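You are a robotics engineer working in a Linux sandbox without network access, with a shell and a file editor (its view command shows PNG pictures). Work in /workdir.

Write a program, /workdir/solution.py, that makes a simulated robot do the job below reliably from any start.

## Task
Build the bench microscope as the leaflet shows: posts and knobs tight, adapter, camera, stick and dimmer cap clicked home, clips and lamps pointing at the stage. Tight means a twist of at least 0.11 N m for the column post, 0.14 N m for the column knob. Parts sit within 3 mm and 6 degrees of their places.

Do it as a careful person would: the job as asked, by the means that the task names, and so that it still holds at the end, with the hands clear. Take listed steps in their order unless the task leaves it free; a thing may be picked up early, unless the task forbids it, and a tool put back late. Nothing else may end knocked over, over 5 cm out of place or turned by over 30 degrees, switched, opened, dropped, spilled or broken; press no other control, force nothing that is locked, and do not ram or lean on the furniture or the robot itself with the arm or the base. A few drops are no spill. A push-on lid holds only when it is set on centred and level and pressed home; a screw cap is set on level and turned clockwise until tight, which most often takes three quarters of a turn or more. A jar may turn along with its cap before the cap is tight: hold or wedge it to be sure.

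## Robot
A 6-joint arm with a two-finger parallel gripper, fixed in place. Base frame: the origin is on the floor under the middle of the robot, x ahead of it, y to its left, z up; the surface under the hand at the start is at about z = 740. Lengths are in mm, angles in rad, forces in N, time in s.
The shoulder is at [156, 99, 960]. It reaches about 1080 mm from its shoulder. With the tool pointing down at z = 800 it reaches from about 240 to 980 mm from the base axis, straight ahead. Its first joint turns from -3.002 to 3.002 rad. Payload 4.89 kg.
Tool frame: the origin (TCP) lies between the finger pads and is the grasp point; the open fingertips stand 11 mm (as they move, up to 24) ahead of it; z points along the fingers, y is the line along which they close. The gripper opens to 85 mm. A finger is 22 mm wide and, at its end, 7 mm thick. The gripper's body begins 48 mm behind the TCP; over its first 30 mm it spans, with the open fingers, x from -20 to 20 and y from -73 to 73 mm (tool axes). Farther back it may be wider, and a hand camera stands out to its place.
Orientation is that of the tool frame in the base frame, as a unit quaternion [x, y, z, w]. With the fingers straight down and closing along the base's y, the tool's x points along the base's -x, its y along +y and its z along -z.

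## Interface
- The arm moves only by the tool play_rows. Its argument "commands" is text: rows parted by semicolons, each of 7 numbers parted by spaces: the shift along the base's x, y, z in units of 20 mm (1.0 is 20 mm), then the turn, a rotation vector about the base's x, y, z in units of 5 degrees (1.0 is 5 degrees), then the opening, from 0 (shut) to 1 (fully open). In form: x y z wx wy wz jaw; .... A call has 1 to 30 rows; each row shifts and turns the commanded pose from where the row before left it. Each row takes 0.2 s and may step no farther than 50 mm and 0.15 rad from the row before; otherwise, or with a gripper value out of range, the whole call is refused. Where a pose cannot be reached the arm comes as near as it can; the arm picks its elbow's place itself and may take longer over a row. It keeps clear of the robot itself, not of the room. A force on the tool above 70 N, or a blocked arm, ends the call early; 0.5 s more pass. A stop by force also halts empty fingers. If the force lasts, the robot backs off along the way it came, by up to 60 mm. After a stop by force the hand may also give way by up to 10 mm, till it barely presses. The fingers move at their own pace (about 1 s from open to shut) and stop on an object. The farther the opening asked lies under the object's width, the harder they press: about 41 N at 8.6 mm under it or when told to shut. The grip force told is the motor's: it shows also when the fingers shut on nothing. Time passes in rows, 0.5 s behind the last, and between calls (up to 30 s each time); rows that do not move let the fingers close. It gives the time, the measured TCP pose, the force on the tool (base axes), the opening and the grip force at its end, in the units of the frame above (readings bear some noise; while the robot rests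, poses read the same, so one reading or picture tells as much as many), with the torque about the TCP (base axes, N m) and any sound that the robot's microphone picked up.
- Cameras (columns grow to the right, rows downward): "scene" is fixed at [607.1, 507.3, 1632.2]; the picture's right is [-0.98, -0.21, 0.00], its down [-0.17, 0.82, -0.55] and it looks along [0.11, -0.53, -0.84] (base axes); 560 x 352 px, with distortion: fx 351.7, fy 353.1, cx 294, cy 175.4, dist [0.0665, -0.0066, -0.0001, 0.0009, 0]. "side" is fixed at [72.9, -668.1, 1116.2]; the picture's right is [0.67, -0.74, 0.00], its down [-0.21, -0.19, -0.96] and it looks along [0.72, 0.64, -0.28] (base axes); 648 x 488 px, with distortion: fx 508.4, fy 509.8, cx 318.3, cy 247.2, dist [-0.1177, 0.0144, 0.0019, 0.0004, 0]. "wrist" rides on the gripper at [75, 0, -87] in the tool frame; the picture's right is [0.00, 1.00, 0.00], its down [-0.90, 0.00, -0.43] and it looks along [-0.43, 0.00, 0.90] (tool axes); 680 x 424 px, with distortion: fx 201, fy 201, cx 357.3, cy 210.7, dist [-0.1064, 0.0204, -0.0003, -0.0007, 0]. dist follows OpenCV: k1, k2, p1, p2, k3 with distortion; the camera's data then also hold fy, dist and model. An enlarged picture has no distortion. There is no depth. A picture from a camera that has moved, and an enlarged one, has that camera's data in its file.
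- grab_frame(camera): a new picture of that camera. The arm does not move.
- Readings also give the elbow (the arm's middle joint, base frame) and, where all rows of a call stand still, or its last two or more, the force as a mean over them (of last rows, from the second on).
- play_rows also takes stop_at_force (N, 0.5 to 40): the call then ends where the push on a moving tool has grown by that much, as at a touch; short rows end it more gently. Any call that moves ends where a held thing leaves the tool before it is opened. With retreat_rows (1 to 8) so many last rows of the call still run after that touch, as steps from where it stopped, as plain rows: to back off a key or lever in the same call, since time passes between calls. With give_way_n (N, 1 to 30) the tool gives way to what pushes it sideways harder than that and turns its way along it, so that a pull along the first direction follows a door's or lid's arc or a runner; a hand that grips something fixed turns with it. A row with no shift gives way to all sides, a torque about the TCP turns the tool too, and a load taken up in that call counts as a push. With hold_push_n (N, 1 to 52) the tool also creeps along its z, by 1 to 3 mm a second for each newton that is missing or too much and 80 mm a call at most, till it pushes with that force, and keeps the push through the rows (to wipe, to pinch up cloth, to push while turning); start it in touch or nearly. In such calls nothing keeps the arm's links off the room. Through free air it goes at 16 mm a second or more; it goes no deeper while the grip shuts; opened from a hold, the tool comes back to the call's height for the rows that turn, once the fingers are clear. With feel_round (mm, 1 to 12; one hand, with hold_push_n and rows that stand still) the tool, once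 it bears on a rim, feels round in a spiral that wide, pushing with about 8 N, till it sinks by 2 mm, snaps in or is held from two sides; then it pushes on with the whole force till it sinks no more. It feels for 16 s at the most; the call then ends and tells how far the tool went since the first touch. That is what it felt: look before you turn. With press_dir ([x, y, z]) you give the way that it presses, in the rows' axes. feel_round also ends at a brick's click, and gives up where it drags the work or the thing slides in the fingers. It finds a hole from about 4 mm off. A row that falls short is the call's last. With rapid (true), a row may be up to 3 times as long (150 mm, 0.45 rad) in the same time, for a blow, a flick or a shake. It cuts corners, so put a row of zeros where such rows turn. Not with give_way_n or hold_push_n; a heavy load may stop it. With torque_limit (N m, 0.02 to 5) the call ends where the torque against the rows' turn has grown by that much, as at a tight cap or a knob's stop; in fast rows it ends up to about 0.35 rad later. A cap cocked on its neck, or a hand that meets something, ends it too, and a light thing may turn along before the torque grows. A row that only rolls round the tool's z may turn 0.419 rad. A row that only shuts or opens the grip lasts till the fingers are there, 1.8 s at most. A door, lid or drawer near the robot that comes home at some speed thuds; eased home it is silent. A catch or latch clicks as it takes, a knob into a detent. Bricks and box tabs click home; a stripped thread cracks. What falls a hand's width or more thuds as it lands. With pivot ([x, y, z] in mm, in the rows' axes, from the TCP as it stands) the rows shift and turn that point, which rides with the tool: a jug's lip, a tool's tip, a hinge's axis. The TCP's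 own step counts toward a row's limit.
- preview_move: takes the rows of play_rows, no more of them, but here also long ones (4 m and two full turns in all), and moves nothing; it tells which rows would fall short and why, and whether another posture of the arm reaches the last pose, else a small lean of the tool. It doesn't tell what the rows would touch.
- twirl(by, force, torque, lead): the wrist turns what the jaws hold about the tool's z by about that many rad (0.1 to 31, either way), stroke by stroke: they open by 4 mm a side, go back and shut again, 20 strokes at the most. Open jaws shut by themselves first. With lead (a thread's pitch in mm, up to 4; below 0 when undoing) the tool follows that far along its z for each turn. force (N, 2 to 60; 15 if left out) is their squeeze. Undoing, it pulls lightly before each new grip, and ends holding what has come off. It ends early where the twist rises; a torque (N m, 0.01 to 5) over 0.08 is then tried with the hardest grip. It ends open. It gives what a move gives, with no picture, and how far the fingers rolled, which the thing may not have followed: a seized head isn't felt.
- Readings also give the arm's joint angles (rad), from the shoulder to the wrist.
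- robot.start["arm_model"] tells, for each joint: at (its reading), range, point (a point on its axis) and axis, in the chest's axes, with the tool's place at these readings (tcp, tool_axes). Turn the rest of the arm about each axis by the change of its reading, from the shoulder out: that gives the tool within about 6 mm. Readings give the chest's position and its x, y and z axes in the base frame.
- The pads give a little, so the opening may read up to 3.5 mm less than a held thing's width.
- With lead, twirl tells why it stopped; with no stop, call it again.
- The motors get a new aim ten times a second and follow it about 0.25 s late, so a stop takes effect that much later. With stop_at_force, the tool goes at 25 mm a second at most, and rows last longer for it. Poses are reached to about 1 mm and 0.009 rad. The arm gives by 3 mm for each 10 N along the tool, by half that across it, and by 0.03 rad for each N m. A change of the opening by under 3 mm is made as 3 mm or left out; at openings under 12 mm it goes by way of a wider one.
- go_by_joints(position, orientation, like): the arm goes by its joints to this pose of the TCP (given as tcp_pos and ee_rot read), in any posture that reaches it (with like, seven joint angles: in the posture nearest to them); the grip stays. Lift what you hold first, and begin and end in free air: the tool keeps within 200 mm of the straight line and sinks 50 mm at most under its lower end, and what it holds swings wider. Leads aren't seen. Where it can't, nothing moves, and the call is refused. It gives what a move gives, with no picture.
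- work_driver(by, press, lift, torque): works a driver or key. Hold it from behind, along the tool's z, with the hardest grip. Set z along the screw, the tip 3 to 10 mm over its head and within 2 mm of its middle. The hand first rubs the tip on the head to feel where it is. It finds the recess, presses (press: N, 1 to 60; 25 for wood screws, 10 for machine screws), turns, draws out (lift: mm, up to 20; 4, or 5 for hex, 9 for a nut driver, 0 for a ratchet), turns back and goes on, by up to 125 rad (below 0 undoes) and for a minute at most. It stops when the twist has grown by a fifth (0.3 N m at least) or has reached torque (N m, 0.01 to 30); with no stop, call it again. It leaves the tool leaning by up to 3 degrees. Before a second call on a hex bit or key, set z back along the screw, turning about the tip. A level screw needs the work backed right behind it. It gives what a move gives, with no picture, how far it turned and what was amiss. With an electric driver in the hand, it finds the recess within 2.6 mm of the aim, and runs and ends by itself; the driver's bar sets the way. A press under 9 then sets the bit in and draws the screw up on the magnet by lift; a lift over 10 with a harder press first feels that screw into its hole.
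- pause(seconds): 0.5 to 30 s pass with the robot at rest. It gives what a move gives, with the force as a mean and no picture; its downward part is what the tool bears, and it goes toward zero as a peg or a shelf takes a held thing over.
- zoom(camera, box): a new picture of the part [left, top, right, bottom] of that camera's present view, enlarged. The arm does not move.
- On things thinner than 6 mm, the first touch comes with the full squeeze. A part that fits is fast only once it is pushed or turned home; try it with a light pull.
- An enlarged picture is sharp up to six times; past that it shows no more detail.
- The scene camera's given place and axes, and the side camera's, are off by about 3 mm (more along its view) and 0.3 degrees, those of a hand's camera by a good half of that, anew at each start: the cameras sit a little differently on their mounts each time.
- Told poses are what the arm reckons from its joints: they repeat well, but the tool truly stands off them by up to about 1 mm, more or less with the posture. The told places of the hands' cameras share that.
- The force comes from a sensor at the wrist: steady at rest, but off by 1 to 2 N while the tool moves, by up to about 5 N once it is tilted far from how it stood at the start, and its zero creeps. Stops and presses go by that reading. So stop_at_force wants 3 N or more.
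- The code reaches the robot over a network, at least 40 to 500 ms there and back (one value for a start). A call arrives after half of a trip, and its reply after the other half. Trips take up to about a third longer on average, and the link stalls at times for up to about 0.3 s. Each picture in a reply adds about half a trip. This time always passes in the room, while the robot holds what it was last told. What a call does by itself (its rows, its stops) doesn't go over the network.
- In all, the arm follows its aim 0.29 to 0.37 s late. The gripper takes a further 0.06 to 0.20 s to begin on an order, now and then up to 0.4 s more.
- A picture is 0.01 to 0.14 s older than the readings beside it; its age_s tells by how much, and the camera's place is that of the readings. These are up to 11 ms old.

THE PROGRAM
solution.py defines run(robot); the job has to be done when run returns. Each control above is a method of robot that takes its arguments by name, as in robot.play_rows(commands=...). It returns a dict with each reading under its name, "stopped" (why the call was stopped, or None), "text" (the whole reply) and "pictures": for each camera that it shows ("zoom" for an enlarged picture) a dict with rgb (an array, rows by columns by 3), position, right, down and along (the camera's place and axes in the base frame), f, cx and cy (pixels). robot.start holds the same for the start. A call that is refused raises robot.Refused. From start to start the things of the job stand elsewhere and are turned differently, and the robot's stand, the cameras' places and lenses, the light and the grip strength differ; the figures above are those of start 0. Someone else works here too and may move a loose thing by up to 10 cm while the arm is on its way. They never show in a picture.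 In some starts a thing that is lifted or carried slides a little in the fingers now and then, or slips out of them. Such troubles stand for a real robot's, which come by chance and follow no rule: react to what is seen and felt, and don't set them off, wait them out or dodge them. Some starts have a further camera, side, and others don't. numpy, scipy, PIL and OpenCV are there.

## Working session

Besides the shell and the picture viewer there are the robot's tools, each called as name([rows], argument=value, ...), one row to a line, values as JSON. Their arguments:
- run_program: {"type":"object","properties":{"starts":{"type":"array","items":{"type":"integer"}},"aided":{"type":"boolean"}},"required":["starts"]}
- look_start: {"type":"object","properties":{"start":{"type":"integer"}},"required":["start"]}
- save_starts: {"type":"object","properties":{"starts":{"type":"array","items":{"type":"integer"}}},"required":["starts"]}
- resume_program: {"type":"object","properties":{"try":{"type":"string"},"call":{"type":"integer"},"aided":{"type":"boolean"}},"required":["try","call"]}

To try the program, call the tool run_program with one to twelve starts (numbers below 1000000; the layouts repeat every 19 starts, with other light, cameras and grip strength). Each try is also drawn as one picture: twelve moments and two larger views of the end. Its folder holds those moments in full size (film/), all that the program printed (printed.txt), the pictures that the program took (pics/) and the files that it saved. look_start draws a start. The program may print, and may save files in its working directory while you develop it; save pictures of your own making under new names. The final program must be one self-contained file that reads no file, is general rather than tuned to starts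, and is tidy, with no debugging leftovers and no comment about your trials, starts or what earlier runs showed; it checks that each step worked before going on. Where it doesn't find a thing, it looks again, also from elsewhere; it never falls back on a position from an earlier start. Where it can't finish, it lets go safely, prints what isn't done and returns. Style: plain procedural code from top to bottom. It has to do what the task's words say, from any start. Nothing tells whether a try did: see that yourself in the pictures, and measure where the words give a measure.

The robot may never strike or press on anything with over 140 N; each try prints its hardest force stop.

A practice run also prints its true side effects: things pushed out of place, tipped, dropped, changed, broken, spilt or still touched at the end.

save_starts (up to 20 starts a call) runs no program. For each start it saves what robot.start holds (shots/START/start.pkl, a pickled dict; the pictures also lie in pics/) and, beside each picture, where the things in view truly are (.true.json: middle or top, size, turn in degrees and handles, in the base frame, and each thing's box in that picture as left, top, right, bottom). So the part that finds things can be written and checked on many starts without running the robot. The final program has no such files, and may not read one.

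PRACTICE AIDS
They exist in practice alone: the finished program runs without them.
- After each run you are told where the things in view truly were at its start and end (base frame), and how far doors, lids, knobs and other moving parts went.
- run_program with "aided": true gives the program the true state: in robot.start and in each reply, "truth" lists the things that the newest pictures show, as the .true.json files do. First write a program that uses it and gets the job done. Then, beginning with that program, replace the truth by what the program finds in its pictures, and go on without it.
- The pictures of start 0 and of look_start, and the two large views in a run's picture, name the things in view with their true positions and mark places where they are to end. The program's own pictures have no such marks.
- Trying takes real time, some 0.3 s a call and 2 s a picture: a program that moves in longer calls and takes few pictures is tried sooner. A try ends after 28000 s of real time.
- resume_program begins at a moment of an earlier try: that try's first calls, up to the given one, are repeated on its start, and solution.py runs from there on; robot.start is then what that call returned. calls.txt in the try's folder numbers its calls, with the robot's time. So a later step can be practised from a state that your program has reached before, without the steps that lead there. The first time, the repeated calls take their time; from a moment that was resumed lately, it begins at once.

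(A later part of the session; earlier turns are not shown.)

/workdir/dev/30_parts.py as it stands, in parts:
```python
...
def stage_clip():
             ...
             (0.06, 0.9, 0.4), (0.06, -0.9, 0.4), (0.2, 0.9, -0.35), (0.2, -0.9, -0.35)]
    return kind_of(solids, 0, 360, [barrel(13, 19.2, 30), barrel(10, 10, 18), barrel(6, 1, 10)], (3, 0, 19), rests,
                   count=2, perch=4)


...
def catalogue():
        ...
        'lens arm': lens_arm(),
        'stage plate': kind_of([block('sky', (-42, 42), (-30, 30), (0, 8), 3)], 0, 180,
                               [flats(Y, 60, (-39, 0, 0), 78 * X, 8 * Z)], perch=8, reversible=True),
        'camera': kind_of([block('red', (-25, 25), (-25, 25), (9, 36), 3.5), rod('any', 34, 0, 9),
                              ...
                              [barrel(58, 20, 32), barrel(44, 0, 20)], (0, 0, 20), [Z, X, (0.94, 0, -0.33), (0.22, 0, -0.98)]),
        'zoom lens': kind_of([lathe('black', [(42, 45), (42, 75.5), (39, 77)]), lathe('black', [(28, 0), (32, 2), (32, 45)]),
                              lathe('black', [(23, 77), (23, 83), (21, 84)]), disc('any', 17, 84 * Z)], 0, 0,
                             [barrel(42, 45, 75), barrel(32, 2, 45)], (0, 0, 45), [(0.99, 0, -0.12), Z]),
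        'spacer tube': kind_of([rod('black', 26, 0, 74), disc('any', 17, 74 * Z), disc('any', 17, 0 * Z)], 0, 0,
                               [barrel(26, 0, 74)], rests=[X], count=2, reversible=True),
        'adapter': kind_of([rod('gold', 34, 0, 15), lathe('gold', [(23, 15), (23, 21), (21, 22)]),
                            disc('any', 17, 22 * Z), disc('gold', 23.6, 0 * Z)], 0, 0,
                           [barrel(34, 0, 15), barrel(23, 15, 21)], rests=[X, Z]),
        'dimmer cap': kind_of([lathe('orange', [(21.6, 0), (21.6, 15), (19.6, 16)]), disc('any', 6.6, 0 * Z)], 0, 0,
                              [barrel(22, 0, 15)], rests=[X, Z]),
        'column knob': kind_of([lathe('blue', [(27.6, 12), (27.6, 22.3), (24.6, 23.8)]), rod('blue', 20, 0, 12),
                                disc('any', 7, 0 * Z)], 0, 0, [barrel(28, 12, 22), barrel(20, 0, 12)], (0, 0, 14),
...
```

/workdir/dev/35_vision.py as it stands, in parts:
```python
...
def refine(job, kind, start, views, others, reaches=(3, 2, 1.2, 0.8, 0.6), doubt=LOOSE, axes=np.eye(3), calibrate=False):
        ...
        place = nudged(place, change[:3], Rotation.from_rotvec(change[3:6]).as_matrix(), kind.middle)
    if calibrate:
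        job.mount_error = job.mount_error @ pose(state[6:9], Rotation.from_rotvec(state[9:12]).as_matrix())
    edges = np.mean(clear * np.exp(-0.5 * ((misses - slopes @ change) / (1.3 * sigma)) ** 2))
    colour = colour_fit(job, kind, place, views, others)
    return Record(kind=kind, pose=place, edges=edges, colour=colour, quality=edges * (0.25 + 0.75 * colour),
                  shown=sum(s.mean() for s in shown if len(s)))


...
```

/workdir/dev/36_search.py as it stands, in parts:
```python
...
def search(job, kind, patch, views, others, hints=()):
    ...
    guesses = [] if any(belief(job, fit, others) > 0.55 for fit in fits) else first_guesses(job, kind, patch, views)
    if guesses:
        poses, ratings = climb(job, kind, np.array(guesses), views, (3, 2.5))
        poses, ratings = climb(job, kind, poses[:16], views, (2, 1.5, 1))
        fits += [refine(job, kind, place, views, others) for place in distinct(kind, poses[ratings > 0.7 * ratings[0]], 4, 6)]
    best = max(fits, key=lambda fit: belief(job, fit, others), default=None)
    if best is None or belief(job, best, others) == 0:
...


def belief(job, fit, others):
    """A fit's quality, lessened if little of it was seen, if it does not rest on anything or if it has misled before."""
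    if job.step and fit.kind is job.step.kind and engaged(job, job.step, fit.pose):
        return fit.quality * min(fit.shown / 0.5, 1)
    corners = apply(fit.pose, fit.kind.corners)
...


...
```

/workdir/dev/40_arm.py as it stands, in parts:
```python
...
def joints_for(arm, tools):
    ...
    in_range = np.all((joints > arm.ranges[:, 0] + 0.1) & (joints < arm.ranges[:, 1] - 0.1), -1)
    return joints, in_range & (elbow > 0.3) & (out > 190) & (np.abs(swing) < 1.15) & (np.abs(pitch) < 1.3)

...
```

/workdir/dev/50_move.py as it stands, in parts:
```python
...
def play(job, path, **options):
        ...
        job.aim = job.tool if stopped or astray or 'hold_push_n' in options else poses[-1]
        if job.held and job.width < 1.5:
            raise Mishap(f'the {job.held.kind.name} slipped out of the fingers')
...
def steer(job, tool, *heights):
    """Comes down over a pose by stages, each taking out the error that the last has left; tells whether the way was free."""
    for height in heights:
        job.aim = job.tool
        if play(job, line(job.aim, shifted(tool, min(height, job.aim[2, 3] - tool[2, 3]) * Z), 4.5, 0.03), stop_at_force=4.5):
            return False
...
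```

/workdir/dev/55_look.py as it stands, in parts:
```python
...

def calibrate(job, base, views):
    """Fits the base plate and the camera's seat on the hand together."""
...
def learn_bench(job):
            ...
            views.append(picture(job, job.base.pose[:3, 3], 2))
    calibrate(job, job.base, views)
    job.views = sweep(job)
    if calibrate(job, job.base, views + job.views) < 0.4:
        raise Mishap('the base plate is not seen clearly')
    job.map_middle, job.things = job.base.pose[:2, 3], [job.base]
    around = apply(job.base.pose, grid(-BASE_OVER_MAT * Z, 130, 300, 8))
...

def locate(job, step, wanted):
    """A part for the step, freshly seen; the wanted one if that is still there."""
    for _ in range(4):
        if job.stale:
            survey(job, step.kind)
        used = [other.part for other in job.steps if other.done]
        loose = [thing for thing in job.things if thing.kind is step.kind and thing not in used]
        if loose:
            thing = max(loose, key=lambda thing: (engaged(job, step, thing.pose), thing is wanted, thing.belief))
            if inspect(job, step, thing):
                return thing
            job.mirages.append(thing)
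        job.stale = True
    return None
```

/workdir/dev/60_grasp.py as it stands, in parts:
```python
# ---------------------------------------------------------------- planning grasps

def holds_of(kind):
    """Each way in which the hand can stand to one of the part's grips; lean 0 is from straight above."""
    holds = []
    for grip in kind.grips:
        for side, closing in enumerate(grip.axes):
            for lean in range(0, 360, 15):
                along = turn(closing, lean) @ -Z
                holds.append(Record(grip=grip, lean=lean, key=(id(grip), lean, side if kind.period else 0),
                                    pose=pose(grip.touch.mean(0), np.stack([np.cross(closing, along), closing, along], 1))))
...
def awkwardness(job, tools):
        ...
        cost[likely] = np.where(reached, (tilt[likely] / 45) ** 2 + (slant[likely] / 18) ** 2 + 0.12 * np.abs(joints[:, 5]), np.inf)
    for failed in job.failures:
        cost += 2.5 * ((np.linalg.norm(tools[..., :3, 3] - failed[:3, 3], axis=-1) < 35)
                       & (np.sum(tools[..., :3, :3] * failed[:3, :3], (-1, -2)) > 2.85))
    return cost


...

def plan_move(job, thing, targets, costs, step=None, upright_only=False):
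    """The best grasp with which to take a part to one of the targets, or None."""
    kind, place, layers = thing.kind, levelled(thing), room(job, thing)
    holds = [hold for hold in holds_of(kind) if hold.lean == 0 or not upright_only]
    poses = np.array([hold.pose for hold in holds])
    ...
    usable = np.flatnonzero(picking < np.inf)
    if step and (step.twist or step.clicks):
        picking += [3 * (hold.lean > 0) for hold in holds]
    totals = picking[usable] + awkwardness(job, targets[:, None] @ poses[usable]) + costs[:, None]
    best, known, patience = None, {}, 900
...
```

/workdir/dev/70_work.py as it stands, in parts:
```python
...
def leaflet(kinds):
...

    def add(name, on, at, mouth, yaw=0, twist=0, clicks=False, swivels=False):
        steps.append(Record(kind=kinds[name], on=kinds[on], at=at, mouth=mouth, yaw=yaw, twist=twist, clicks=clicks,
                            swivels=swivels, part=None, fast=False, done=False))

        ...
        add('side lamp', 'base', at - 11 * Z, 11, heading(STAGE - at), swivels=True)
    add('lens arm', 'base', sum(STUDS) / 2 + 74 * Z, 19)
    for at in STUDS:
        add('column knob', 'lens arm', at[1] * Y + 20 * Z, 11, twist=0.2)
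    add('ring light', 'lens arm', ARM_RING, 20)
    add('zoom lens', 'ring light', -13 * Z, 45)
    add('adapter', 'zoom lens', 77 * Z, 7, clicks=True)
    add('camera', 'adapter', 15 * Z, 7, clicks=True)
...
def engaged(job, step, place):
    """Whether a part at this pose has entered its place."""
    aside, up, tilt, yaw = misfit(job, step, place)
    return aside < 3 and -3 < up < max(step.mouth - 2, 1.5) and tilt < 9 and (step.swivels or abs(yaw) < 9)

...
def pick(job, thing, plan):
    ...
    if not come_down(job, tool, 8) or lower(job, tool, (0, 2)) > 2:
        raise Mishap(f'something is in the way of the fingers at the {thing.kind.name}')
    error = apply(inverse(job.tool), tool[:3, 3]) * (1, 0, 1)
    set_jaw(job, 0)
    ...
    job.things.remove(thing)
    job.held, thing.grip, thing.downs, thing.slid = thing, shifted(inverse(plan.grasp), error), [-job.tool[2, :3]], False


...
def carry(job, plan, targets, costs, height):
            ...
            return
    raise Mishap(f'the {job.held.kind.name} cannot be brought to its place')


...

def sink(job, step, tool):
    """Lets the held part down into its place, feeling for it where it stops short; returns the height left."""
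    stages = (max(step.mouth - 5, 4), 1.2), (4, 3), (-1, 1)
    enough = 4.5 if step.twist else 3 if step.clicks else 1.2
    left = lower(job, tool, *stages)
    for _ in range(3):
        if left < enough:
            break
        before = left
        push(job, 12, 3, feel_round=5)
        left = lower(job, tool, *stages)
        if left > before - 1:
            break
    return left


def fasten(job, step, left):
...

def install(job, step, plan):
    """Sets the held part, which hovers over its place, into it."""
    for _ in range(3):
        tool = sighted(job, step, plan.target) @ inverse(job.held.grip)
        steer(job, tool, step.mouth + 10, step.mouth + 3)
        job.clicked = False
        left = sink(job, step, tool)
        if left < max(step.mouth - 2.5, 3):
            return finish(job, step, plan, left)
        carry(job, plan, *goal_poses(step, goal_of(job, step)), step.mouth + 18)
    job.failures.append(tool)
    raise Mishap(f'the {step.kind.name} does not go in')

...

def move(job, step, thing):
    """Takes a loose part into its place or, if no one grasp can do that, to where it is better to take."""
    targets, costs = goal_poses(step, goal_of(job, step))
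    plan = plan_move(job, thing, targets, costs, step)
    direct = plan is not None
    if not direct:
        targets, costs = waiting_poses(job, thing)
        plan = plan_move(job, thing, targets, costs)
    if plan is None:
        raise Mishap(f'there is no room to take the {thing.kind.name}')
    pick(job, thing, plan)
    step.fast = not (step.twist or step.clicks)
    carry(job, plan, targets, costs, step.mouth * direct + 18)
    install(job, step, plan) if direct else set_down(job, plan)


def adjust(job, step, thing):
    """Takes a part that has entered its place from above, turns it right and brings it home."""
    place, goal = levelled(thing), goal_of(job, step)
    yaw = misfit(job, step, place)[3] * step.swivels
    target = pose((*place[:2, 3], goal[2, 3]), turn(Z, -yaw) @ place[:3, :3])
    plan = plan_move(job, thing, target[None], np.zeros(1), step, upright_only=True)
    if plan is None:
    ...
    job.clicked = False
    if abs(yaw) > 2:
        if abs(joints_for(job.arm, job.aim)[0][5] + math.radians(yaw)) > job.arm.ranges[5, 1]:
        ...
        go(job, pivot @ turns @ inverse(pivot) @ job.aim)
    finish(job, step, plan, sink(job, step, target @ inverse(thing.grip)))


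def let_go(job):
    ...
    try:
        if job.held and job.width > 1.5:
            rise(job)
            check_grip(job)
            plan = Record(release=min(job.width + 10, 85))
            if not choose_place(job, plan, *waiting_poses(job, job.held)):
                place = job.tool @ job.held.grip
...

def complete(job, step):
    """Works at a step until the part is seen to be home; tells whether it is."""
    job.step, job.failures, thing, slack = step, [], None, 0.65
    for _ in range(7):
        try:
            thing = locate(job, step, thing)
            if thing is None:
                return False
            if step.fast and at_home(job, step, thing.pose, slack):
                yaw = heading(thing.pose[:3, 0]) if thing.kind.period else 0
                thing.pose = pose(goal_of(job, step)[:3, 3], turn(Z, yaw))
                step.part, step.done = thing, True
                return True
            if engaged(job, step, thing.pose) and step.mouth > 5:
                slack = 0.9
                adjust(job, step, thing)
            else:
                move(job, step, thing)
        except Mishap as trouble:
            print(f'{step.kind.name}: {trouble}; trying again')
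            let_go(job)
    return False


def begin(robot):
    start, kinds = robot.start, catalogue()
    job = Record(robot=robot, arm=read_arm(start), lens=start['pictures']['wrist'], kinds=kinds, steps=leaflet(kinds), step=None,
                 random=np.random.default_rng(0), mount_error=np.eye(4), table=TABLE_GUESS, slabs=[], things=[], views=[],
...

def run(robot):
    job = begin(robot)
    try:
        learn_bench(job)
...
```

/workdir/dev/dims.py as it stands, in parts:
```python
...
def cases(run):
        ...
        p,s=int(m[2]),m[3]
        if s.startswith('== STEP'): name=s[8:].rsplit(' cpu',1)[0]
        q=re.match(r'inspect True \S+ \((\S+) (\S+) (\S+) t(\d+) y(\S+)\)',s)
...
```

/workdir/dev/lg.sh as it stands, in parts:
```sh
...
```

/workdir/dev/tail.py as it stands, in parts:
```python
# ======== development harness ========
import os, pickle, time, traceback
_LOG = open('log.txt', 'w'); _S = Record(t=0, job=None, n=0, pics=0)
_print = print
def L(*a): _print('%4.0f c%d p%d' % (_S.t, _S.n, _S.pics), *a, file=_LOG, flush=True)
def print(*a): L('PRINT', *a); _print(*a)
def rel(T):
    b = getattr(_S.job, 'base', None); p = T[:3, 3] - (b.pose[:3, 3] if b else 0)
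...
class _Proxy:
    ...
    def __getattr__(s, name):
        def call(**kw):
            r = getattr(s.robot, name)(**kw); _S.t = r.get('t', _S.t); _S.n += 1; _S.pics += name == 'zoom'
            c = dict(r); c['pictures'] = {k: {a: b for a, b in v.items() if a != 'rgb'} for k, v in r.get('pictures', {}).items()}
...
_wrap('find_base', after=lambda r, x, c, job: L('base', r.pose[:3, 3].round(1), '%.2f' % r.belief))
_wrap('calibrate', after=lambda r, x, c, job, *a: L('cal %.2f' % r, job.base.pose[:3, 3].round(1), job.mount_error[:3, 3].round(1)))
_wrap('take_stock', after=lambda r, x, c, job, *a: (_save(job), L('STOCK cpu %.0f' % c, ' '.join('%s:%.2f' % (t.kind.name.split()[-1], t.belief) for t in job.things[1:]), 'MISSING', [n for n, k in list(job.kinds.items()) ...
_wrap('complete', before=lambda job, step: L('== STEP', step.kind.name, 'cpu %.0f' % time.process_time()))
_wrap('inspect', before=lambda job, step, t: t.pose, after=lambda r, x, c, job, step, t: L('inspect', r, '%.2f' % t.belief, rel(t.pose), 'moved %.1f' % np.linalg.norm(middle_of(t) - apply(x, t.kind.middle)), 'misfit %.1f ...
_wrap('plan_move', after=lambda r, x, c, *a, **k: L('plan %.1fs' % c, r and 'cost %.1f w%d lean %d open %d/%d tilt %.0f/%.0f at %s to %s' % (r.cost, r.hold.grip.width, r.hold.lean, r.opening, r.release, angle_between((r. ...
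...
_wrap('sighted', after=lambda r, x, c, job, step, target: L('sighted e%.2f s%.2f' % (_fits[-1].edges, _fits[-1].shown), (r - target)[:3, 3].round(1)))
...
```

```bash
cd /workdir/dev; cat > e.py <<'E'
from ed import *
ed('30_parts.py',
"""    return kind_of(solids, 0, 360, [barrel(13, 19.2, 30), barrel(10, 10, 18), barrel(6, 1, 10)], (3, 0, 19), rests,
                   count=2, perch=4)""",
"""    grips = [barrel(13, 19.2, 30), barrel(10, 10, 18), barrel(6, 1, 10),
             flats(Z, 31, (-2, -2, 15.5), 4 * X, 4 * Y), flats(Z, 0.8, (8, -4, 18.8), 27 * X, 8 * Y)]
    return kind_of(solids, 0, 360, grips, (3, 0, 19), rests, count=2, perch=4)""",
"(-30, 30), (0, 8), 3)]","(-30, 30), (0, 7.4), 3)]","78 * X, 8 * Z)]","78 * X, 7.4 * Z)]",
"""[lathe('black', [(42, 45), (42, 75.5), (39, 77)]), lathe('black', [(28, 0), (32, 2), (32, 45)]),
                              lathe('black', [(23, 77), (23, 83), (21, 84)]), disc('any', 17, 84 * Z)], 0, 0,
                             [barrel(42, 45, 75), barrel(32, 2, 45)]""",
"""[lathe('black', [(42, 46.4), (42, 74.3), (39, 75.8)]), lathe('black', [(28, 0), (32, 2), (32, 46.4)]),
                              lathe('black', [(23, 75.8), (23, 83), (20.4, 84.3)]), disc('any', 16, 84.3 * Z)], 0, 0,
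                             [barrel(42, 47, 74), barrel(32, 2, 46)]""",
"""[rod('gold', 34, 0, 15), lathe('gold', [(23, 15), (23, 21), (21, 22)]),
                            disc('any', 17, 22 * Z)""","""[rod('gold', 34.2, 0, 15), lathe('gold', [(23, 15), (23, 20.8), (20, 22.3)]),
                            disc('any', 16, 22.3 * Z)""",
"[(21.6, 0), (21.6, 15), (19.6, 16)]","[(22, 0), (22, 15.3), (20, 16.3)]",
"[(27.6, 12), (27.6, 22.3), (24.6, 23.8)]","[(28, 12), (28, 22.2), (25, 23.7)]")
ed('35_vision.py',
"""    if calibrate:
        job.mount_error = job.mount_error @ pose(state[6:9], Rotation.from_rotvec(state[9:12]).as_matrix())
""","",
"""                  shown=sum(s.mean() for s in shown if len(s)))""",
"""                  shown=sum(s.mean() for s in shown if len(s)),
                  mount_change=pose(state[6:9], Rotation.from_rotvec(state[9:12]).as_matrix()))""")
ed('36_search.py',
"""    if guesses:
        poses, ratings = climb(""","""    if guesses:
        poses, ratings = climb(""",
"""    best = max(fits, key=lambda fit: belief(job, fit, others), default=None)""",
"""    if job.step and kind is job.step.kind and np.all(np.abs(goal_of(job, job.step)[:2, 3] - patch[0][:2]) < patch[1:]):
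        poses = goal_poses(job.step, goal_of(job, job.step))[0]
        fits.append(refine(job, kind, poses[np.argmax(rate(job, kind, poses, views, 2))], views, others))
    best = max(fits, key=lambda fit: belief(job, fit, others), default=None)""")
ed('40_arm.py',
"""    return joints, in_range & (elbow > 0.3) & (out > 190) & (np.abs(swing) < 1.15) & (np.abs(pitch) < 1.3)""",
"""    off_stand = (out * np.cos(pan) > 200) | ((out > 190) & (up > 0))
    return joints, in_range & off_stand & (elbow > 0.3) & (np.abs(swing) < 0.97) & (np.abs(pitch) < 1.3)""")
ed('50_move.py',
"if job.held and job.width < 1.5:","if job.held and job.width < job.held.width / 2:",
"""    for height in heights:
        job.aim = job.tool
""","""    for stage, height in enumerate(heights):
        job.aim = shifted(job.tool, (tool - job.tool)[:3, 3] * (1, 1, 0) * 0.4 * (stage > 0))
""")
fn('55_look.py','calibrate','''
def calibrate(job, views):
    """Fits the base plate, whichever way round it is, and the camera's seat on the hand together."""
    fits = [refine(job, job.base.kind, job.base.pose @ pose(rotation=turn(Z, yaw)), views, [], (8, 6, 4, 3, 2, 1.2, 0.8, 0.6),
                   calibrate=True) for yaw in (0, 90, 180, 270)]
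    fit = max(fits, key=lambda fit: fit.edges)
    if fit.edges < 0.5:
        raise Mishap('the base plate is not seen clearly')
    job.mount_error = job.mount_error @ fit.mount_change
    for view in views:
        view.pose = view.told @ job.mount_error
    job.base.pose = pose(fit.pose[:3, 3], turn(Z, heading(fit.pose[:3, 0])))
    job.table = job.base.pose[2, 3] - BASE_OVER_TABLE
''')
ed('55_look.py',"""    calibrate(job, job.base, views)
""","""    calibrate(job, views)
""","""    if calibrate(job, job.base, views + job.views) < 0.4:
        raise Mishap('the base plate is not seen clearly')
""","""    calibrate(job, views + job.views)
""")
fn('55_look.py','inspect','''
def squared_up(job, fit, views, others):
    """The fit of a part that seems to stand upright, made exactly so if the views agree."""
    if fit.kind.reversible and fit.pose[2, 2] < -0.5:
        fit.pose = fit.pose @ pose(2 * fit.kind.middle, turn(X, 180))
    if angle_between(fit.pose[:3, 2], Z) > 4:
        return fit.pose
    place = nudged(fit.pose, 0, rotation_onto(fit.pose[:3, 2], Z), fit.kind.key.middle)
    upright = refine(job, fit.kind, place, views, others, (1.5, 1, 0.7, 0.5), vec(1, 1, 1, 0.01, 0.01, 2))
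    return upright.pose if upright.edges > 0.9 * fit.edges else fit.pose


def inspect(job, thing, count=3):
    """Looks closely at a part and corrects its pose; tells whether it is there."""
    others = others_than(job, thing)
    for count in (count, 3):
        views = close_views(job, thing, count)
        fit = search(job, thing.kind, (apply(thing.pose, thing.kind.key.middle), 25, 25), views, others, [thing.pose])
        if fit is None or fit.belief < 0.22:
            return False
        moved = np.linalg.norm(middle_of(fit) - middle_of(thing))
        thing.pose, thing.belief = squared_up(job, fit, views, others), fit.belief
        if moved < 12 and fit.belief > 0.38:
            break
    return fit.belief > 0.3
''')
fn('55_look.py','locate','''
def locate(job, step, wanted):
    """A part for the step, freshly seen; the wanted one if that is still there and has given no trouble."""
    def preference(thing):
        trouble = sum(np.linalg.norm(failed[:3, 3] - middle_of(thing)) < thing.kind.radius + 20 for failed in job.failures)
        return engaged(job, step, thing.pose), -trouble, thing is wanted, thing.belief

    for _ in range(4):
        if job.stale:
            survey(job, step.kind)
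        used = [other.part for other in job.steps if other.done]
        loose = [thing for thing in job.things if thing.kind is step.kind and thing not in used]
        if loose:
            thing = max(loose, key=preference)
            if inspect(job, thing, 2 if engaged(job, step, thing.pose) else 3):
                return thing
            job.mirages.append(thing)
        job.stale = True
    return None
''')
ed('36_search.py',"""    if job.step and fit.kind is job.step.kind and engaged(job, job.step, fit.pose):
""","""    if any(step.kind is fit.kind and (step is job.step or step.done and step.part not in others) and engaged(job, step, fit.pose)
           for step in job.steps):
""")
E
python e.py; grep -n "job.aim = shifted" -B3 -A5 50_move.py
```

```text
96-def steer(job, tool, *heights):
97-    """Comes down over a pose by stages, each taking out the error that the last has left; tells whether the way was free."""
98-    for stage, height in enumerate(heights):
99:        job.aim = shifted(job.tool, (tool - job.tool)[:3, 3] * (1, 1, 0) * 0.4 * (stage > 0))
100-        if play(job, line(job.aim, shifted(tool, min(height, job.aim[2, 3] - tool[2, 3]) * Z), 4.5, 0.03), stop_at_force=4.5):
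101-            return False
102-    return True
103-
104-
```

```bash
cd /workdir/dev; cat > e.py <<'E'
from ed import *
ed('50_move.py',
"""        if job.held and job.width < job.held.width / 2:
            raise Mishap(f'the {job.held.kind.name} slipped out of the fingers')
""","""        if job.held and (job.width < 1.5 < job.held.width - 1 or 'left the tool' in str(stopped)):
            name, job.held, job.stale = job.held.kind.name, None, True
            raise Mishap(f'the {name} slipped out of the fingers')
""")
ed('60_grasp.py',
"""    for failed in job.failures:
        cost += 2.5 * ((np.linalg.norm(tools[..., :3, 3] - failed[:3, 3], axis=-1) < 35)
                       & (np.sum(tools[..., :3, :3] * failed[:3, :3], (-1, -2)) > 2.85))
    return cost
""","""    failures = sum((np.linalg.norm(tools[..., :3, 3] - failed[:3, 3], axis=-1) < 35)
                   & (np.sum(tools[..., :3, :3] * failed[:3, :3], (-1, -2)) > 2.85) for failed in job.failures)
    return cost + 4.0 * failures ** 3
""",
"""def plan_move(job, thing, targets, costs, step=None, upright_only=False):
    \"\"\"The best grasp with which to take a part to one of the targets, or None.\"\"\"
    kind, place, layers = thing.kind, levelled(thing), room(job, thing)
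""","""def plan_move(job, thing, place, targets, costs, step=None, upright_only=False):
    \"\"\"The best grasp with which to take a part from a place to one of the targets, or None.\"\"\"
    kind, place, layers = thing.kind, levelled(thing.kind, place), room(job, thing)
""",
"""    if step and (step.twist or step.clicks):
        picking += [3 * (hold.lean > 0) for hold in holds]
""","""    if step and step.twist:
        picking += [3 * (hold.lean > 0) for hold in holds]
""",
"""    for grip in kind.grips:
        for side, closing""","""    for number, grip in enumerate(kind.grips):
        for side, closing""",
"""                along = turn(closing, lean) @ -Z
                holds.append(Record(grip=grip, lean=lean, key=(id(grip), lean, side if kind.period else 0),""",
"""                along = turn(closing, lean) @ (X if closing[2] else -Z)
                holds.append(Record(grip=grip, lean=lean, key=(number, lean, side if kind.period else 0),""")
fn('60_grasp.py','levelled','''
def plan_detour(job, step, thing):
    """A move to a free spot, if possible to one from which the part is easy to take into its place; or None."""
    spots, costs = waiting_poses(job, thing)
    plans = []
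    for _ in range(6):
        plan = plan_move(job, thing, thing.pose, spots, costs)
        if plan is None:
            break
        onward = plan_move(job, thing, plan.target, *goal_poses(step, goal_of(job, step)), step)
        plan.onward = onward.cost if onward else 50
        plans.append(plan)
        if plan.onward < FAIR_GRASP:
            break
        costs = np.where(spots[:, :3, 2] @ plan.target[:3, 2] > 0.9, np.inf, costs)
    return min(plans, key=lambda plan: plan.cost + plan.onward, default=None)


def levelled(kind, place):
    """A part's pose; a round one is turned about its axis until its y is level."""
    axis = place[:3, 2]
    if kind.period:
        return place
    level = unit(np.cross(axis, Z)) if abs(axis[2]) < 0.995 else unit(np.cross(axis, X))
    return pose(place[:3, 3], np.stack([np.cross(level, axis), level, axis], 1))
''')
ed('60_grasp.py',"planning grasps\n\n","planning grasps\n\nFAIR_GRASP = 13\n\n\n")

ed('70_work.py',
"clicks=False, swivels=False):","clicks=False, swivels=False, sag=0):",
"swivels=swivels, part=None","swivels=swivels, sag=sag, part=None",
"+ 74 * Z, 19)","+ 74 * Z, 19, sag=4)",
"add('column knob', 'lens arm', at[1] * Y + 20 * Z, 11, twist=0.2)","add('column knob', 'base', at + 94 * Z, 11, twist=0.2)",
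"-13 * Z, 45)","-14.4 * Z, 46)","77 * Z, 7, clicks","76 * Z, 8, clicks",
"and tilt < 9 and","and tilt < 9 + step.sag and",
"""    aside, up, tilt, yaw = misfit(job, step, place)
    return math.hypot(aside, up) < 3 * slack and max(tilt, abs(yaw)) < 6 * slack""",
"""    \"\"\"Whether a part at this pose is in its place, within a share of what is allowed.\"\"\"
    if step.twist or step.clicks:
        return step.fast and engaged(job, step, place)
    aside, up, tilt, yaw = misfit(job, step, place)
    return math.hypot(aside, up) < 3 * slack and max(tilt - step.sag, abs(yaw)) < 6 * slack""",
"""    job.held, thing.grip, thing.downs, thing.slid = thing, shifted(inverse(plan.grasp), error), [-job.tool[2, :3]], False
""","""    job.held, thing.grip, thing.width = thing, shifted(inverse(plan.grasp), error), plan.hold.grip.width
    thing.downs, thing.slid = [-job.tool[2, :3]], False
""",
"""        raise Mishap(f'something is in the way of the fingers at the {thing.kind.name}')
""","""        job.stale = True
        raise Mishap(f'something is in the way of the fingers at the {thing.kind.name}')
""",
"""    raise Mishap(f'the {job.held.kind.name} cannot be brought to its place')
""","""    job.failures.append(job.tool)
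    job.stale = True
    raise Mishap(f'the {job.held.kind.name} cannot be brought to its place')
""")
fn('70_work.py','push','''
def push(job, tool, force, **options):
    """Presses down with a force and eases off again; returns how far the hand then is over a pose."""
    free = job.force[2]
    play(job, [job.aim] * 4, hold_push_n=force, press_dir=[0, 0, -1], **options)
    left = job.tool[2, 3] - tool[2, 3]
    if job.force[2] > free + 4:
        play(job, [shifted(job.aim, min(0.25 * (job.force[2] - free), 12) * Z)])
        job.aim = job.tool
    return left
''')
fn('70_work.py','sink','''
def sink(job, step, tool):
    """Lets the held part down into its place, with a push where it stops short; tells whether it has entered."""
    enough = 4.5 if step.twist else 0 if step.clicks else 1.2
    entered = max(step.mouth - 2.5, 1.2)
    job.clicked = False
    left = lower(job, tool, (max(step.mouth - 5, 4), 1.2), (4, 3), (-1, 1))
    if left > enough:
        left = push(job, tool, 9)
    if left > entered and step.on.name in ('base', 'lens arm'):
        left = push(job, tool, 9, feel_round=3)
    if enough < left < entered and not job.clicked:
        left = push(job, tool, 20)
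    step.fast = step.clicks and job.clicked
    return step.fast or -4 < left < entered and np.linalg.norm(job.tool[:2, 3] - tool[:2, 3]) < 3.8
''')
fn('70_work.py','fasten','''
def screw_home(job, step):
    """Turns the held part until it is tight; tells whether it is."""
    for _ in range(3):
        reply = job.robot.twirl(by=30, torque=step.twist, lead=1)
        note(job, reply)
        job.aim, job.jaw = job.tool, job.width
        if reply['stopped']:
            return 'torque asked for' in reply['text']
    return False


def press_home(job, step, thing):
    """Presses on a push-fit part that is in its place with the shut fingertips, until it clicks."""
    top = vec(*middle_of(thing)[:2], apply(thing.pose, thing.kind.corners)[:, 2].max())
    tools = pose(top + fingertip(0) * Z, turn(Z, np.arange(-90, 91, 30)) @ DOWN)
    tool = tools[np.argmin(awkwardness(job, tools) + crowding(job, room(job, thing), apply(tools, hand_points(0))))]
    hover(job, tool, 0)
    set_jaw(job, 0)
    if not come_down(job, tool, 5) or abs(lower(job, tool, (-4, 1.2))) > 3:
        raise Mishap(f'the fingertips do not find the top of the {thing.kind.name}')
    job.clicked = False
    for force in (32, 42, 52):
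        if not job.clicked:
            push(job, tool, force)
    step.fast = job.clicked or job.tool[2, 3] - tool[2, 3] + misfit(job, step, thing.pose)[1] < 1
    rise(job)
''')
fn('70_work.py','finish','''
def finish(job, step, plan):
    """Lets go of a part that has entered its place; one that screws on is first made tight, if it is held from above."""
    place, grip = job.tool @ job.held.grip, job.held.grip
    if step.twist and angle_between(grip[:3, 2], -Z) < 3 and np.linalg.norm(grip[:2, 3]) < 1.5:
        step.fast = screw_home(job, step)
    release(job, pose(plan.target[:3, 3], place[:3, :3]), plan.release)
''')
fn('70_work.py','install','''
def install(job, step, plan):
    """Sets the held part, which hovers over its place, into it; where it does not enter, tries a little aside."""
    for aside in [0 * X, 0 * X, *turn(Z, [0, 180, 60, 240, 120, 300]) @ (1.5 * X)]:
        tool = shifted(sighted(job, step, plan.target), aside) @ inverse(job.held.grip)
        steer(job, tool, step.mouth + 10, step.mouth + 3)
        if sink(job, step, tool):
            return finish(job, step, plan)
        carry(job, plan, *goal_poses(step, goal_of(job, step)), step.mouth + 18)
    job.failures.append(tool)
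    raise Mishap(f'the {step.kind.name} does not go in')
''')
fn('70_work.py','move','''
def move(job, step, thing):
    """Takes a loose part into its place or, if no one grasp does that well, to where it is better to take."""
    targets, costs = goal_poses(step, goal_of(job, step))
    plan = direct = plan_move(job, thing, thing.pose, targets, costs, step)
    if direct is None or direct.cost > FAIR_GRASP + 2:
        detour = plan_detour(job, step, thing)
        if direct is None or detour and max(detour.cost, detour.onward) < direct.cost - 2:
            plan, (targets, costs) = detour, waiting_poses(job, thing)
    if plan is None:
        job.failures.append(thing.pose)
        raise Mishap(f'there is no room to take the {thing.kind.name}')
    pick(job, thing, plan)
    carry(job, plan, targets, costs, step.mouth * (plan is direct) + 18)
    install(job, step, plan) if plan is direct else set_down(job, plan)
''')
ed('70_work.py',"place, goal = levelled(thing), goal_of(job, step)","place, goal = levelled(thing.kind, thing.pose), goal_of(job, step)",
"plan_move(job, thing, target[None]","plan_move(job, thing, place, target[None]",
"""    job.clicked = False
    if abs(yaw) > 2:""","""    if abs(yaw) > 2:""",
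"""    finish(job, step, plan, sink(job, step, target @ inverse(thing.grip)))
""","""    sink(job, step, target @ inverse(thing.grip))
    finish(job, step, plan)
""",
"""        if job.held and job.width > 1.5:
            rise(job)""","""        if job.held:
            rise(job)""",
"""        if job.held and job.width > 1.5:
            lower(job, shifted(job.aim, -300 * Z), (0, 3))
            set_jaw(job, min(job.width + 10, 85))
    job.stale, job.held = job.stale or job.held is not None, None
""","""        if job.held:
            job.held, job.stale = None, True
            lower(job, shifted(job.aim, -300 * Z), (0, 3))
            set_jaw(job, min(job.width + 10, 85))
""")
fn('70_work.py','complete','''
def complete(job, step):
    """Works at a step until the part is seen to be home; tells whether it is."""
    last = [other.part for other in job.steps if other.done][-1:]
    job.step, job.failures, thing, slack = step, [], None, 0.65
    for attempt in range(8):
        try:
            if attempt == 0 and support_of(job, step) not in [job.base, *last]:
                inspect(job, support_of(job, step), 2)
            thing = locate(job, step, thing)
            if thing is None:
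                return False
            if at_home(job, step, thing.pose, slack):
                step.part, step.done = thing, True
                return True
            if not engaged(job, step, thing.pose) or step.mouth < 5:
                move(job, step, thing)
            elif step.clicks:
                press_home(job, step, thing)
            else:
                slack = 0.9
                adjust(job, step, thing)
        except Mishap as trouble:
            print(f'{step.kind.name}: {trouble}; trying again')
            let_go(job)
    return False
''')
ed('tail.py',
"_wrap('calibrate', after=lambda r, x, c, job, *a: L('cal %.2f' % r, job.base","_wrap('calibrate', after=lambda r, x, c, job, *a: L('cal', ['%.2f' % f.edges for f in _fits[-4:]], job.base",
"""_wrap('complete', before=lambda job, step: L('== STEP', step.kind.name, 'cpu %.0f' % time.process_time()))
""","""def _state(job, step):
    k = job.steps.index(step)
    pickle.dump(dict(k=k, call=_S.n, things=[(t.kind.name, t.pose, getattr(t, 'belief', 0)) for t in job.things], slabs=[t.pose for t in job.slabs], mount=job.mount_error, floor=job.floor.astype(np.float16), colours=job.colours.astype(np.float16),
                     parts=[job.things.index(s.part) if s.done else None for s in job.steps]), open('state%02d.pkl' % k, 'wb'))
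    L('== STEP', k, step.kind.name, 'cpu %.0f real %.0f mem %d' % (time.process_time(), time.time() - _T0, resource.getrusage(0).ru_maxrss / 1024))
_wrap('complete', before=_state)
""",
"import os, pickle, time, traceback\n","import os, pickle, time, traceback, resource, glob\n_T0 = time.time()\n",
"""_wrap('inspect', before=lambda job, step, t: t.pose, after=lambda r, x, c, job, step, t: L('inspect', r, '%.2f' % t.belief, rel(t.pose), 'moved %.1f' % np.linalg.norm(middle_of(t) - apply(x, t.kind.middle)), 'misfit %.1f %.1f %.1f %.1f' % misfit(job, step, t.pose) if misfit(job, step, t.pose)[0] < 15 else ''))""",
"""_wrap('inspect', before=lambda job, t, *a: t.pose, after=lambda r, x, c, job, t, *a: L('inspect' if t.kind is job.step.kind else 'support', r, '%.2f' % t.belief, rel(t.pose), 'moved %.1f' % np.linalg.norm(middle_of(t) - apply(x, t.kind.middle)), 'misfit %.1f %.1f %.1f %.1f' % misfit(job, job.step, t.pose) if misfit(job, job.step, t.pose)[0] < 15 and t.kind is job.step.kind else ''))""",
"""L('sink left %.1f' % r, 'off', (job.tool - tool)[:2, 3].round(1), 'F', job.force))
_wrap('fasten', after=lambda r, *a: L('fasten', r))""","""L('sink', r, 'off', (job.tool - tool)[:3, 3].round(1), 'F', job.force))
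_wrap('press_home', after=lambda r, x, c, job, step, t: L('pressed', step.fast))""",
"""def run(robot):
    try: _run(_Proxy(robot))
""","""def _resume(robot):
    d, k, last = open('/workdir/dev/resume.txt').read().split(); d = '/workdir/runs/' + d
    s = pickle.load(open('%s/state%02d.pkl' % (d, int(k)), 'rb')); now = robot.start
    robot.start = pickle.load(open(d + '/replies.pkl', 'rb')); robot.f.seek(0); robot.f.truncate(); pickle.dump(robot.start, robot.f); job = begin(robot); robot.start = now
    job.things = [Record(kind=job.kinds[n], pose=T, belief=b) for n, T, b in s['things']]; job.base = job.things[0]
    job.slabs = [Record(kind=job.kinds['mat'], pose=s['slabs'][0]), job.base]; job.mount_error = s['mount']; job.floor = s['floor'].astype(np.float32); job.colours = s['colours'].astype(np.float32)
    job.table = job.base.pose[2, 3] - BASE_OVER_TABLE; job.map_middle = job.base.pose[:2, 3]; job.views = [0]
    for step, p in zip(job.steps, s['parts']):
        if p is not None: step.part, step.done, step.fast = job.things[p], True, True
    note(job, robot.pause(seconds=0.5)); job.aim = job.tool; job.jaw = min(job.width, 85); _save(job)
    for step in job.steps[int(k):int(last) + 1]:
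        if not complete(job, step): L('FAILED'); break
    let_go(job); print([step.kind.name for step in job.steps if not step.done])
def run(robot):
    try: (_resume if robot.start.get('t', 0) > 1 else _run)(_Proxy(robot))
""")
E
python e.py; sed -i "s/name=s\[8:\].rsplit(' cpu',1)\[0\]/name=s[8:].rsplit(' cpu',1)[0].lstrip('0123456789 ')/" dims.py; cat build.sh; cat t3.py
cat > e.py <<'E'
from lib import *
job=fromrun('013_start1',1); s1=pickle.load(open(job.d+'/stock1.pkl','rb')); s=pickle.load(open(job.d+'/stock2.pkl','rb')); B=job.base.pose
th=list(s['things'])
th=[(n,T,b) for n,T,b in th if n!='adapter']+[t for t in s1['things'] if t[0]=='adapter']
th=[(n,B@pose((-18.6,0.6,59.3)) if n=='zoom lens' else B@pose((-17.6,0.9,73.2)) if n=='ring light' else T,b) for n,T,b in th]
print([(n,(T[:3,3]-B[:3,3]).round().tolist()) for n,T,b in th])
parts=[None]*len(job.steps); i=1
for k,st in enumerate(job.steps[:15]):
    if st.kind.name!='stage clip': parts[k]=i; assert th[i][0]==st.kind.name,(k,th[i][0]); i+=1
pickle.dump(dict(things=th,slabs=s['slabs'],mount=s['mount'],floor=s1['floor'],colours=job.colours,parts=parts),open(job.d+'/state15.pkl','wb')); print(job.steps[15].kind.name,len(job.steps))
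E
export OMP_NUM_THREADS=1 OPENBLAS_NUM_THREADS=1; python e.py
```

```text
#!/bin/bash
cd /workdir/dev; cat [0-9][0-9]_*.py > /workdir/solution.py
[ "$1" = dev ] && cat tail.py >> /workdir/solution.py
python -m py_compile /workdir/solution.py && rm -rf /workdir/__pycache__; wc -l /workdir/solution.py
from lib import *
for i in map(int,sys.argv[1:]):
    job=layout(i); t0=time.time(); take_stock(job); line=[]
    for g in gt(i)[1:]:
        if 'rack' in g.kind.name: continue
        c=[t for t in job.things if t.kind is g.kind]
        if not c: line.append(g.kind.name+' none'); continue
        t=min(c,key=lambda t:np.linalg.norm(middle_of(t)-middle_of(g))); d=np.linalg.norm(middle_of(t)-middle_of(g)); a=angle_between(t.pose[:3,2],g.pose[:3,2])
        if g.kind.reversible: a=min(a,180-a)
        if d>5 or a>20: line.append('%s %.0f %.0f b%.2f @%s'%(g.kind.name,d,a,t.belief,(middle_of(g)-job.base.pose[:3,3]).round()))
    print(i,'%.0fs'%(time.time()-t0),'min %.2f'%min(t.belief for t in job.things[1:]),len(job.things),'; '.join(line),flush=True)
    pickle.dump(([(t.kind.name,t.pose) for t in job.things],job.floor),open(f'/tmp/found{i}.pkl','wb'))
[('base', [0.0, 0.0, 0.0]), ('dimmer cap', [-71.0, -62.0, 0.0]), ('stage plate', [-18.0, 0.0, 0.0]), ('column post', [68.0, -30.0, 0.0]), ('column post', [68.0, 30.0, 0.0]), ('spacer tube', [68.0, -30.0, 0.0]), ('spacer tube', [68.0, 30.0, 0.0]), ('side lamp', [30.0, -74.0, -11.0]), ('side lamp', [30.0, 74.0, -11.0]), ('lens arm', [68.0, -0.0, 74.0]), ('column knob', [68.0, -30.0, 94.0]), ('column knob', [68.0, 30.0, 94.0]), ('ring light', [-18.0, 1.0, 73.0]), ('zoom lens', [-19.0, 1.0, 59.0]), ('camera', [-125.0, -161.0, -18.0]), ('monitor', [127.0, -160.0, -19.0]), ('stick', [-95.0, -305.0, -18.0]), ('lamp rack', [130.0, -280.0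, -18.0]), ('clip rack', [-95.0, 285.0, -18.0]), ('stage clip', [-85.0, 200.0, -12.0]), ('stage clip', [-140.0, 339.0, -14.0]), ('peg', [65.0, 261.0, -17.0]), ('peg', [74.0, 320.0, -17.0]), ('stand', [-70.0, 165.0, -18.0]), ('adapter', [-29.0, -281.0, -18.0])]
adapter 19
```

```bash
cd /workdir/dev; export OMP_NUM_THREADS=1 OPENBLAS_NUM_THREADS=1; echo "013_start1 15 18" > resume.txt; ./build.sh dev; sed -i "s|/tmp/found{i}.pkl|/workdir/data/{i}/found.pkl|" t3.py; nohup python t3.py $(seq 0 18) > /tmp/t3.log 2>&1 &
```

```text
1845 /workdir/solution.py
```

resume_program(try="013_start1", call=660)

```text
start 1: the program ran to its end; ended at 2862 s after 1112 calls; force stops 0; side effects: none; picture: runs/015_start1/film.png
truly, at the start (base frame, mm): stage plate middle [550.0, 93.0, 760.0], turned -88.0 degrees; stage clip middle [487.0, 243.0, 755.0], turned -41.0 degrees; spacer tube middle [809.0, 24.0, 777.0], turned 4.0 degrees; stage clip middle [545.0, 146.0, 753.0], turned 107.0 degrees; spacer tube middle [466.0, 143.0, 777.0], turned -127.0 degrees; lens arm middle [708.0, 108.0, 765.0], turned -90.0 degrees; ring light middle [683.0, -230.0, 764.0], turned 93.0 degrees; zoom lens middle [564.0, -218.0, 790.0], turned -19.0 degrees; small monitor middle [747.0, -232.0, 787.0], turned -90.0 degrees; side lamp middle [645.0, -304.0, 784.0], turned 87.0 degrees; side lamp middle [681.0, -340.0, 784.0], turned 101.0 degrees; column post middle [755.0, 250.0, 800.0], turned 180.0 degrees; column post middle [755.0, 206.0, 800.0], turned 180.0 degrees; column knob middle [602.0, 259.0, 760.0], turned 131.0 degrees; column knob middle [601.0, 170.0, 760.0], turned -61.0 degrees; mount adapter middle [591.0, -353.0, 759.0], turned 79.0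 degrees
truly, at the end (base frame, mm): stage plate middle [603.0, -71.0, 770.0], turned 90.0 degrees; stage clip middle [483.0, 249.0, 752.0], turned -22.0 degrees; spacer tube middle [690.0, -102.0, 803.0], turned -12.0 degrees; stage clip middle [545.0, 146.0, 753.0], turned 107.0 degrees; spacer tube middle [690.0, -42.0, 803.0], turned -127.0 degrees; lens arm middle [640.0, -58.0, 856.0], turned -89.0 degrees; ring light middle [603.0, -72.0, 854.0], turned 62.0 degrees; zoom lens middle [602.0, -71.0, 868.0], turned 4.0 degrees; small monitor middle [747.0, -232.0, 787.0], turned -90.0 degrees; side lamp middle [650.0, -144.0, 790.0], turned 123.0 degrees; side lamp middle [650.0, 1.0, 790.0], turned -124.0 degrees; column post middle [689.0, -102.0, 819.0], turned 131.0 degrees; column post middle [689.0, -42.0, 819.0], turned 173.0 degrees; column knob middle [689.0, -102.0, 872.0], turned 103.0 degrees; column knob middle [689.0, -42.0, 872.0], turned -53.0 degrees; mount adapter middle [613.0, -242.0, 759.0], turned 98.0 degrees
adapter: the adapter does not go in; trying again
adapter: the adapter does not go in; trying again
adapter: the adapter does not go in; trying again
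adapter: the adapter does not go in; trying again
adapter: the adapter does not go in; trying again
adapter: the adapter does not go in; trying again
adapter: the adapter does not go in; trying again
adapter: the adapter does not go in; trying again
['stage clip', 'stage clip', 'adapter', 'camera', 'monitor', 'stick']
```

```bash
cd /workdir/dev; cat /tmp/t3.log; ./lg.sh 015_start1 '' 46 170 | grep -v "grip ok"
```

```text
0 31s min 0.00 24 
1 30s min 0.00 25 
2 31s min 0.00 25 stage clip 123 84 b0.59 @[-168.  163.  -17.]
3 27s min 0.00 25 
4 29s min 0.00 25 
5 26s min 0.00 24 camera 6 167 b0.27 @[-154. -208.   -1.]; side lamp 481 85 b0.22 @[ 126. -250.   20.]; side lamp 539 85 b0.22 @[ 127. -310.   21.]
6 28s min 0.00 24 camera 13 6 b0.30 @[-161. -144.   -5.]; side lamp 125 2 b0.66 @[ 165. -171.   19.]; column post 44 0 b0.68 @[135. 322.  35.]
7 29s min 0.00 24 side lamp 57 1 b0.66 @[ 127. -251.   21.]; column post 44 0 b0.59 @[135. 278.  35.]; stage clip 19 10 b0.41 @[-124.  278.  -12.]
8 25s min 0.00 25 stage clip 78 113 b0.45 @[-83. 252.  -4.]
9 26s min 0.00 25 side lamp 94 1 b0.59 @[ 170. -185.   19.]; column post 44 0 b0.57 @[135. 278.  35.]
10 29s min 0.00 25 stage clip 120 86 b0.52 @[-166.  258.  -18.]
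11 31s min 0.00 25 side lamp 133 1 b0.65 @[ 162. -216.   19.]; column post 44 0 b0.62 @[135. 322.  35.]
12 28s min 0.00 25 stage clip 84 95 b0.54 @[-80. 310.   2.]
13 25s min 0.00 25 stage clip 348 62 b0.28 @[-61. 355. -10.]; stage clip 439 100 b0.28 @[-169.  323.  -19.]
14 22s min 0.00 24 
15 18s min 0.00 24 
16 19s min 0.00 24 side lamp 88 2 b0.60 @[ 127. -310.   21.]; column post 44 0 b0.58 @[135. 278.  35.]; stage clip 21 70 b0.39 @[-137.  282.   -7.]
17 19s min 0.00 25 stage clip 49 101 b0.45 @[-81. 310.   1.]
18 25s min 0.00 25 dimmer cap 2 173 b0.54 @[-151. -278.  -16.]
c1 p0 == STEP 15 adapter cpu 1 real 1464 mem 109
c7 p3 inspect True 0.64 (-28.6 -280.8 -17.7 t0 y5) moved 0.6 
c7 p3 plan 0.9s cost 3.7 w34 lean 0 open 44/44 tilt 0/0 at [ 0. 0. 28.6] to (-18.6 0.6 135.3 t0 y30)
c15 p4 picked w 33.5 last look q0.85 s1.00 [ 0.1 -0.2 -0. ] err [0.1 0. 0. ]
c24 p7 sighted e0.73 s0.47 [ 0.1 -0.1 0. ]
c27 p7 T [-18.4 0.7 171.5] F [-0.4, -0.9, 0.0] w 33.5
c28 p7 PUSH9 [-18.6 0.6 170.3] F [-2.1, -0.2, 7.9] w 33.5
c29 p7 sink False off [0. 0.1 6.7] F [-1. -0.5 4.1]
c37 p10 sighted e0.77 s0.45 [ 0.1 -0. 0. ]
c40 p10 T [-19.3 1. 171.6] F [-0.1, -1.0, 0.4] w 33.5
c41 p10 PUSH9 [-19.5 1. 170.2] F [-2.0, -0.4, 8.3] w 33.5
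c42 p10 sink False off [-0.1 0.2 7.1] F [-1.2 -0.6 4. ]
c50 p13 sighted e0.75 s0.48 [0.2 0.3 0. ]
c53 p13 T [-17.7 1. 171.4] F [0.0, -0.9, 0.4] w 33.5
c54 p13 PUSH9 [-18. 0.6 170.1] F [-1.8, -0.2, 8.4] w 33.5
c55 p13 sink False off [-0.3 -0.3 6.9] F [-0.4 -2.3 3.5]
c63 p16 sighted e0.74 s0.45 [0.5 0.6 0. ]
c66 p16 T [-20.2 1.2 173. ] F [-0.6, -1.3, -1.1] w 33.5
c67 p16 PUSH9 [-20.3 1.1 170.1] F [-2.2, -0.1, 8.2] w 33.5
c68 p16 sink False off [ 0.5 -0.3 7.3] F [-1.5 -0.5 4. ]
c76 p19 sighted e0.83 s0.45 [-0. 0.4 0. ]
c79 p19 T [-19.7 1.7 171.2] F [-0.3, -0.7, 0.9] w 33.5
c80 p19 PUSH9 [-20. 1.7 170.1] F [-1.7, -0.4, 7.5] w 33.5
c81 p19 sink False off [ 0.1 -0.9 7.5] F [-0.8 -0.7 3.3]
c89 p22 sighted e0.76 s0.48 [0.2 0.8 0. ]
c92 p22 T [-2.140e+01 1.000e-01 1.741e+02] F [0.5, -0.9, 0.0] w 33.5
c93 p22 PUSH9 [-21.6 -0. 173.6] F [-1.9, -0.6, 8.6] w 33.5
c94 p22 sink False off [-0. -0.4 10.7] F [-1. -0.7 4.2]
c102 p25 sighted e0.79 s0.49 [0.4 0.9 0. ]
c105 p25 T [-21.1 2.7 172.3] F [0.6, -2.0, -0.7] w 33.5
c106 p25 PUSH9 [-21.1 2.9 170.1] F [-1.0, -3.0, 6.7] w 33.5
c107 p25 sink False off [ 0.4 -0.2 7.4] F [-1.5 -1.3 5.2]
```

```bash
cd /workdir/dev; cat > e.py <<'E'
from ed import *
ed('tail.py',
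"def print(*a): L('PRINT', *a); _print(*a)\n",
"""class _Abort(BaseException): pass
_LIM = dict(zip(('real', 'mishaps'), map(float, open('/workdir/dev/limits.txt').read().split())))
def print(*a):
    L('PRINT', *a); _print(*a); _S.mishaps = getattr(_S, 'mishaps', 0) + ('trying again' in str(a))
    if _S.mishaps > _LIM['mishaps']: raise _Abort('too many mishaps')
""",
"""            r = getattr(s.robot, name)(**kw);""","""            if _S.n > 1 and time.time() - _S.t0 > _LIM['real']: raise _Abort('out of real time')
            if _S.n == 1: _S.t0 = time.time()
            r = getattr(s.robot, name)(**kw);""",
"    except Exception: L(traceback","    except _Abort as x: L('ABORT', x); _print('test cut short:', x)\n    except Exception: L(traceback")
E
python e.py; echo "900 0" > limits.txt
sed -i 's|^python -m py_compile|[ -n "$2" ] \&\& cat $2 >> /workdir/solution.py\npython -m py_compile|' build.sh
cat > exp.py <<'E'

_sink = sink
def sink(job, step, tool):
    if not step.clicks:
        if _sink(job, step, tool): return True
        raise _Abort('did not sink')
    job.clicked = False
    left = lower(job, tool, (max(step.mouth - 5, 4), 1.2), (4, 3), (-1, 1)); L('touch left %.1f' % left)
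    spot = apply(job.tool @ job.held.grip, 0 * Z)
    for force in (6, 9, 14, 20, 26, 32, 40, 50):
        play(job, [job.aim] * 4, hold_push_n=force, press_dir=[0, 0, -1]); L('force', force, 'off', (job.tool - tool)[:3, 3].round(1))
        if force in (9, 26) or job.clicked: picture_of(job, spot, 25)
        if job.clicked or job.tool[2, 3] - tool[2, 3] < -6: break
    play(job, [shifted(job.aim, 0.25 * job.force[2] * Z)]); job.aim = job.tool; L('relaxed', (job.tool - tool)[:3, 3].round(1), job.force)
    step.fast = job.clicked
    return True
E
./build.sh dev exp.py
```

```text
1868 /workdir/solution.py
```

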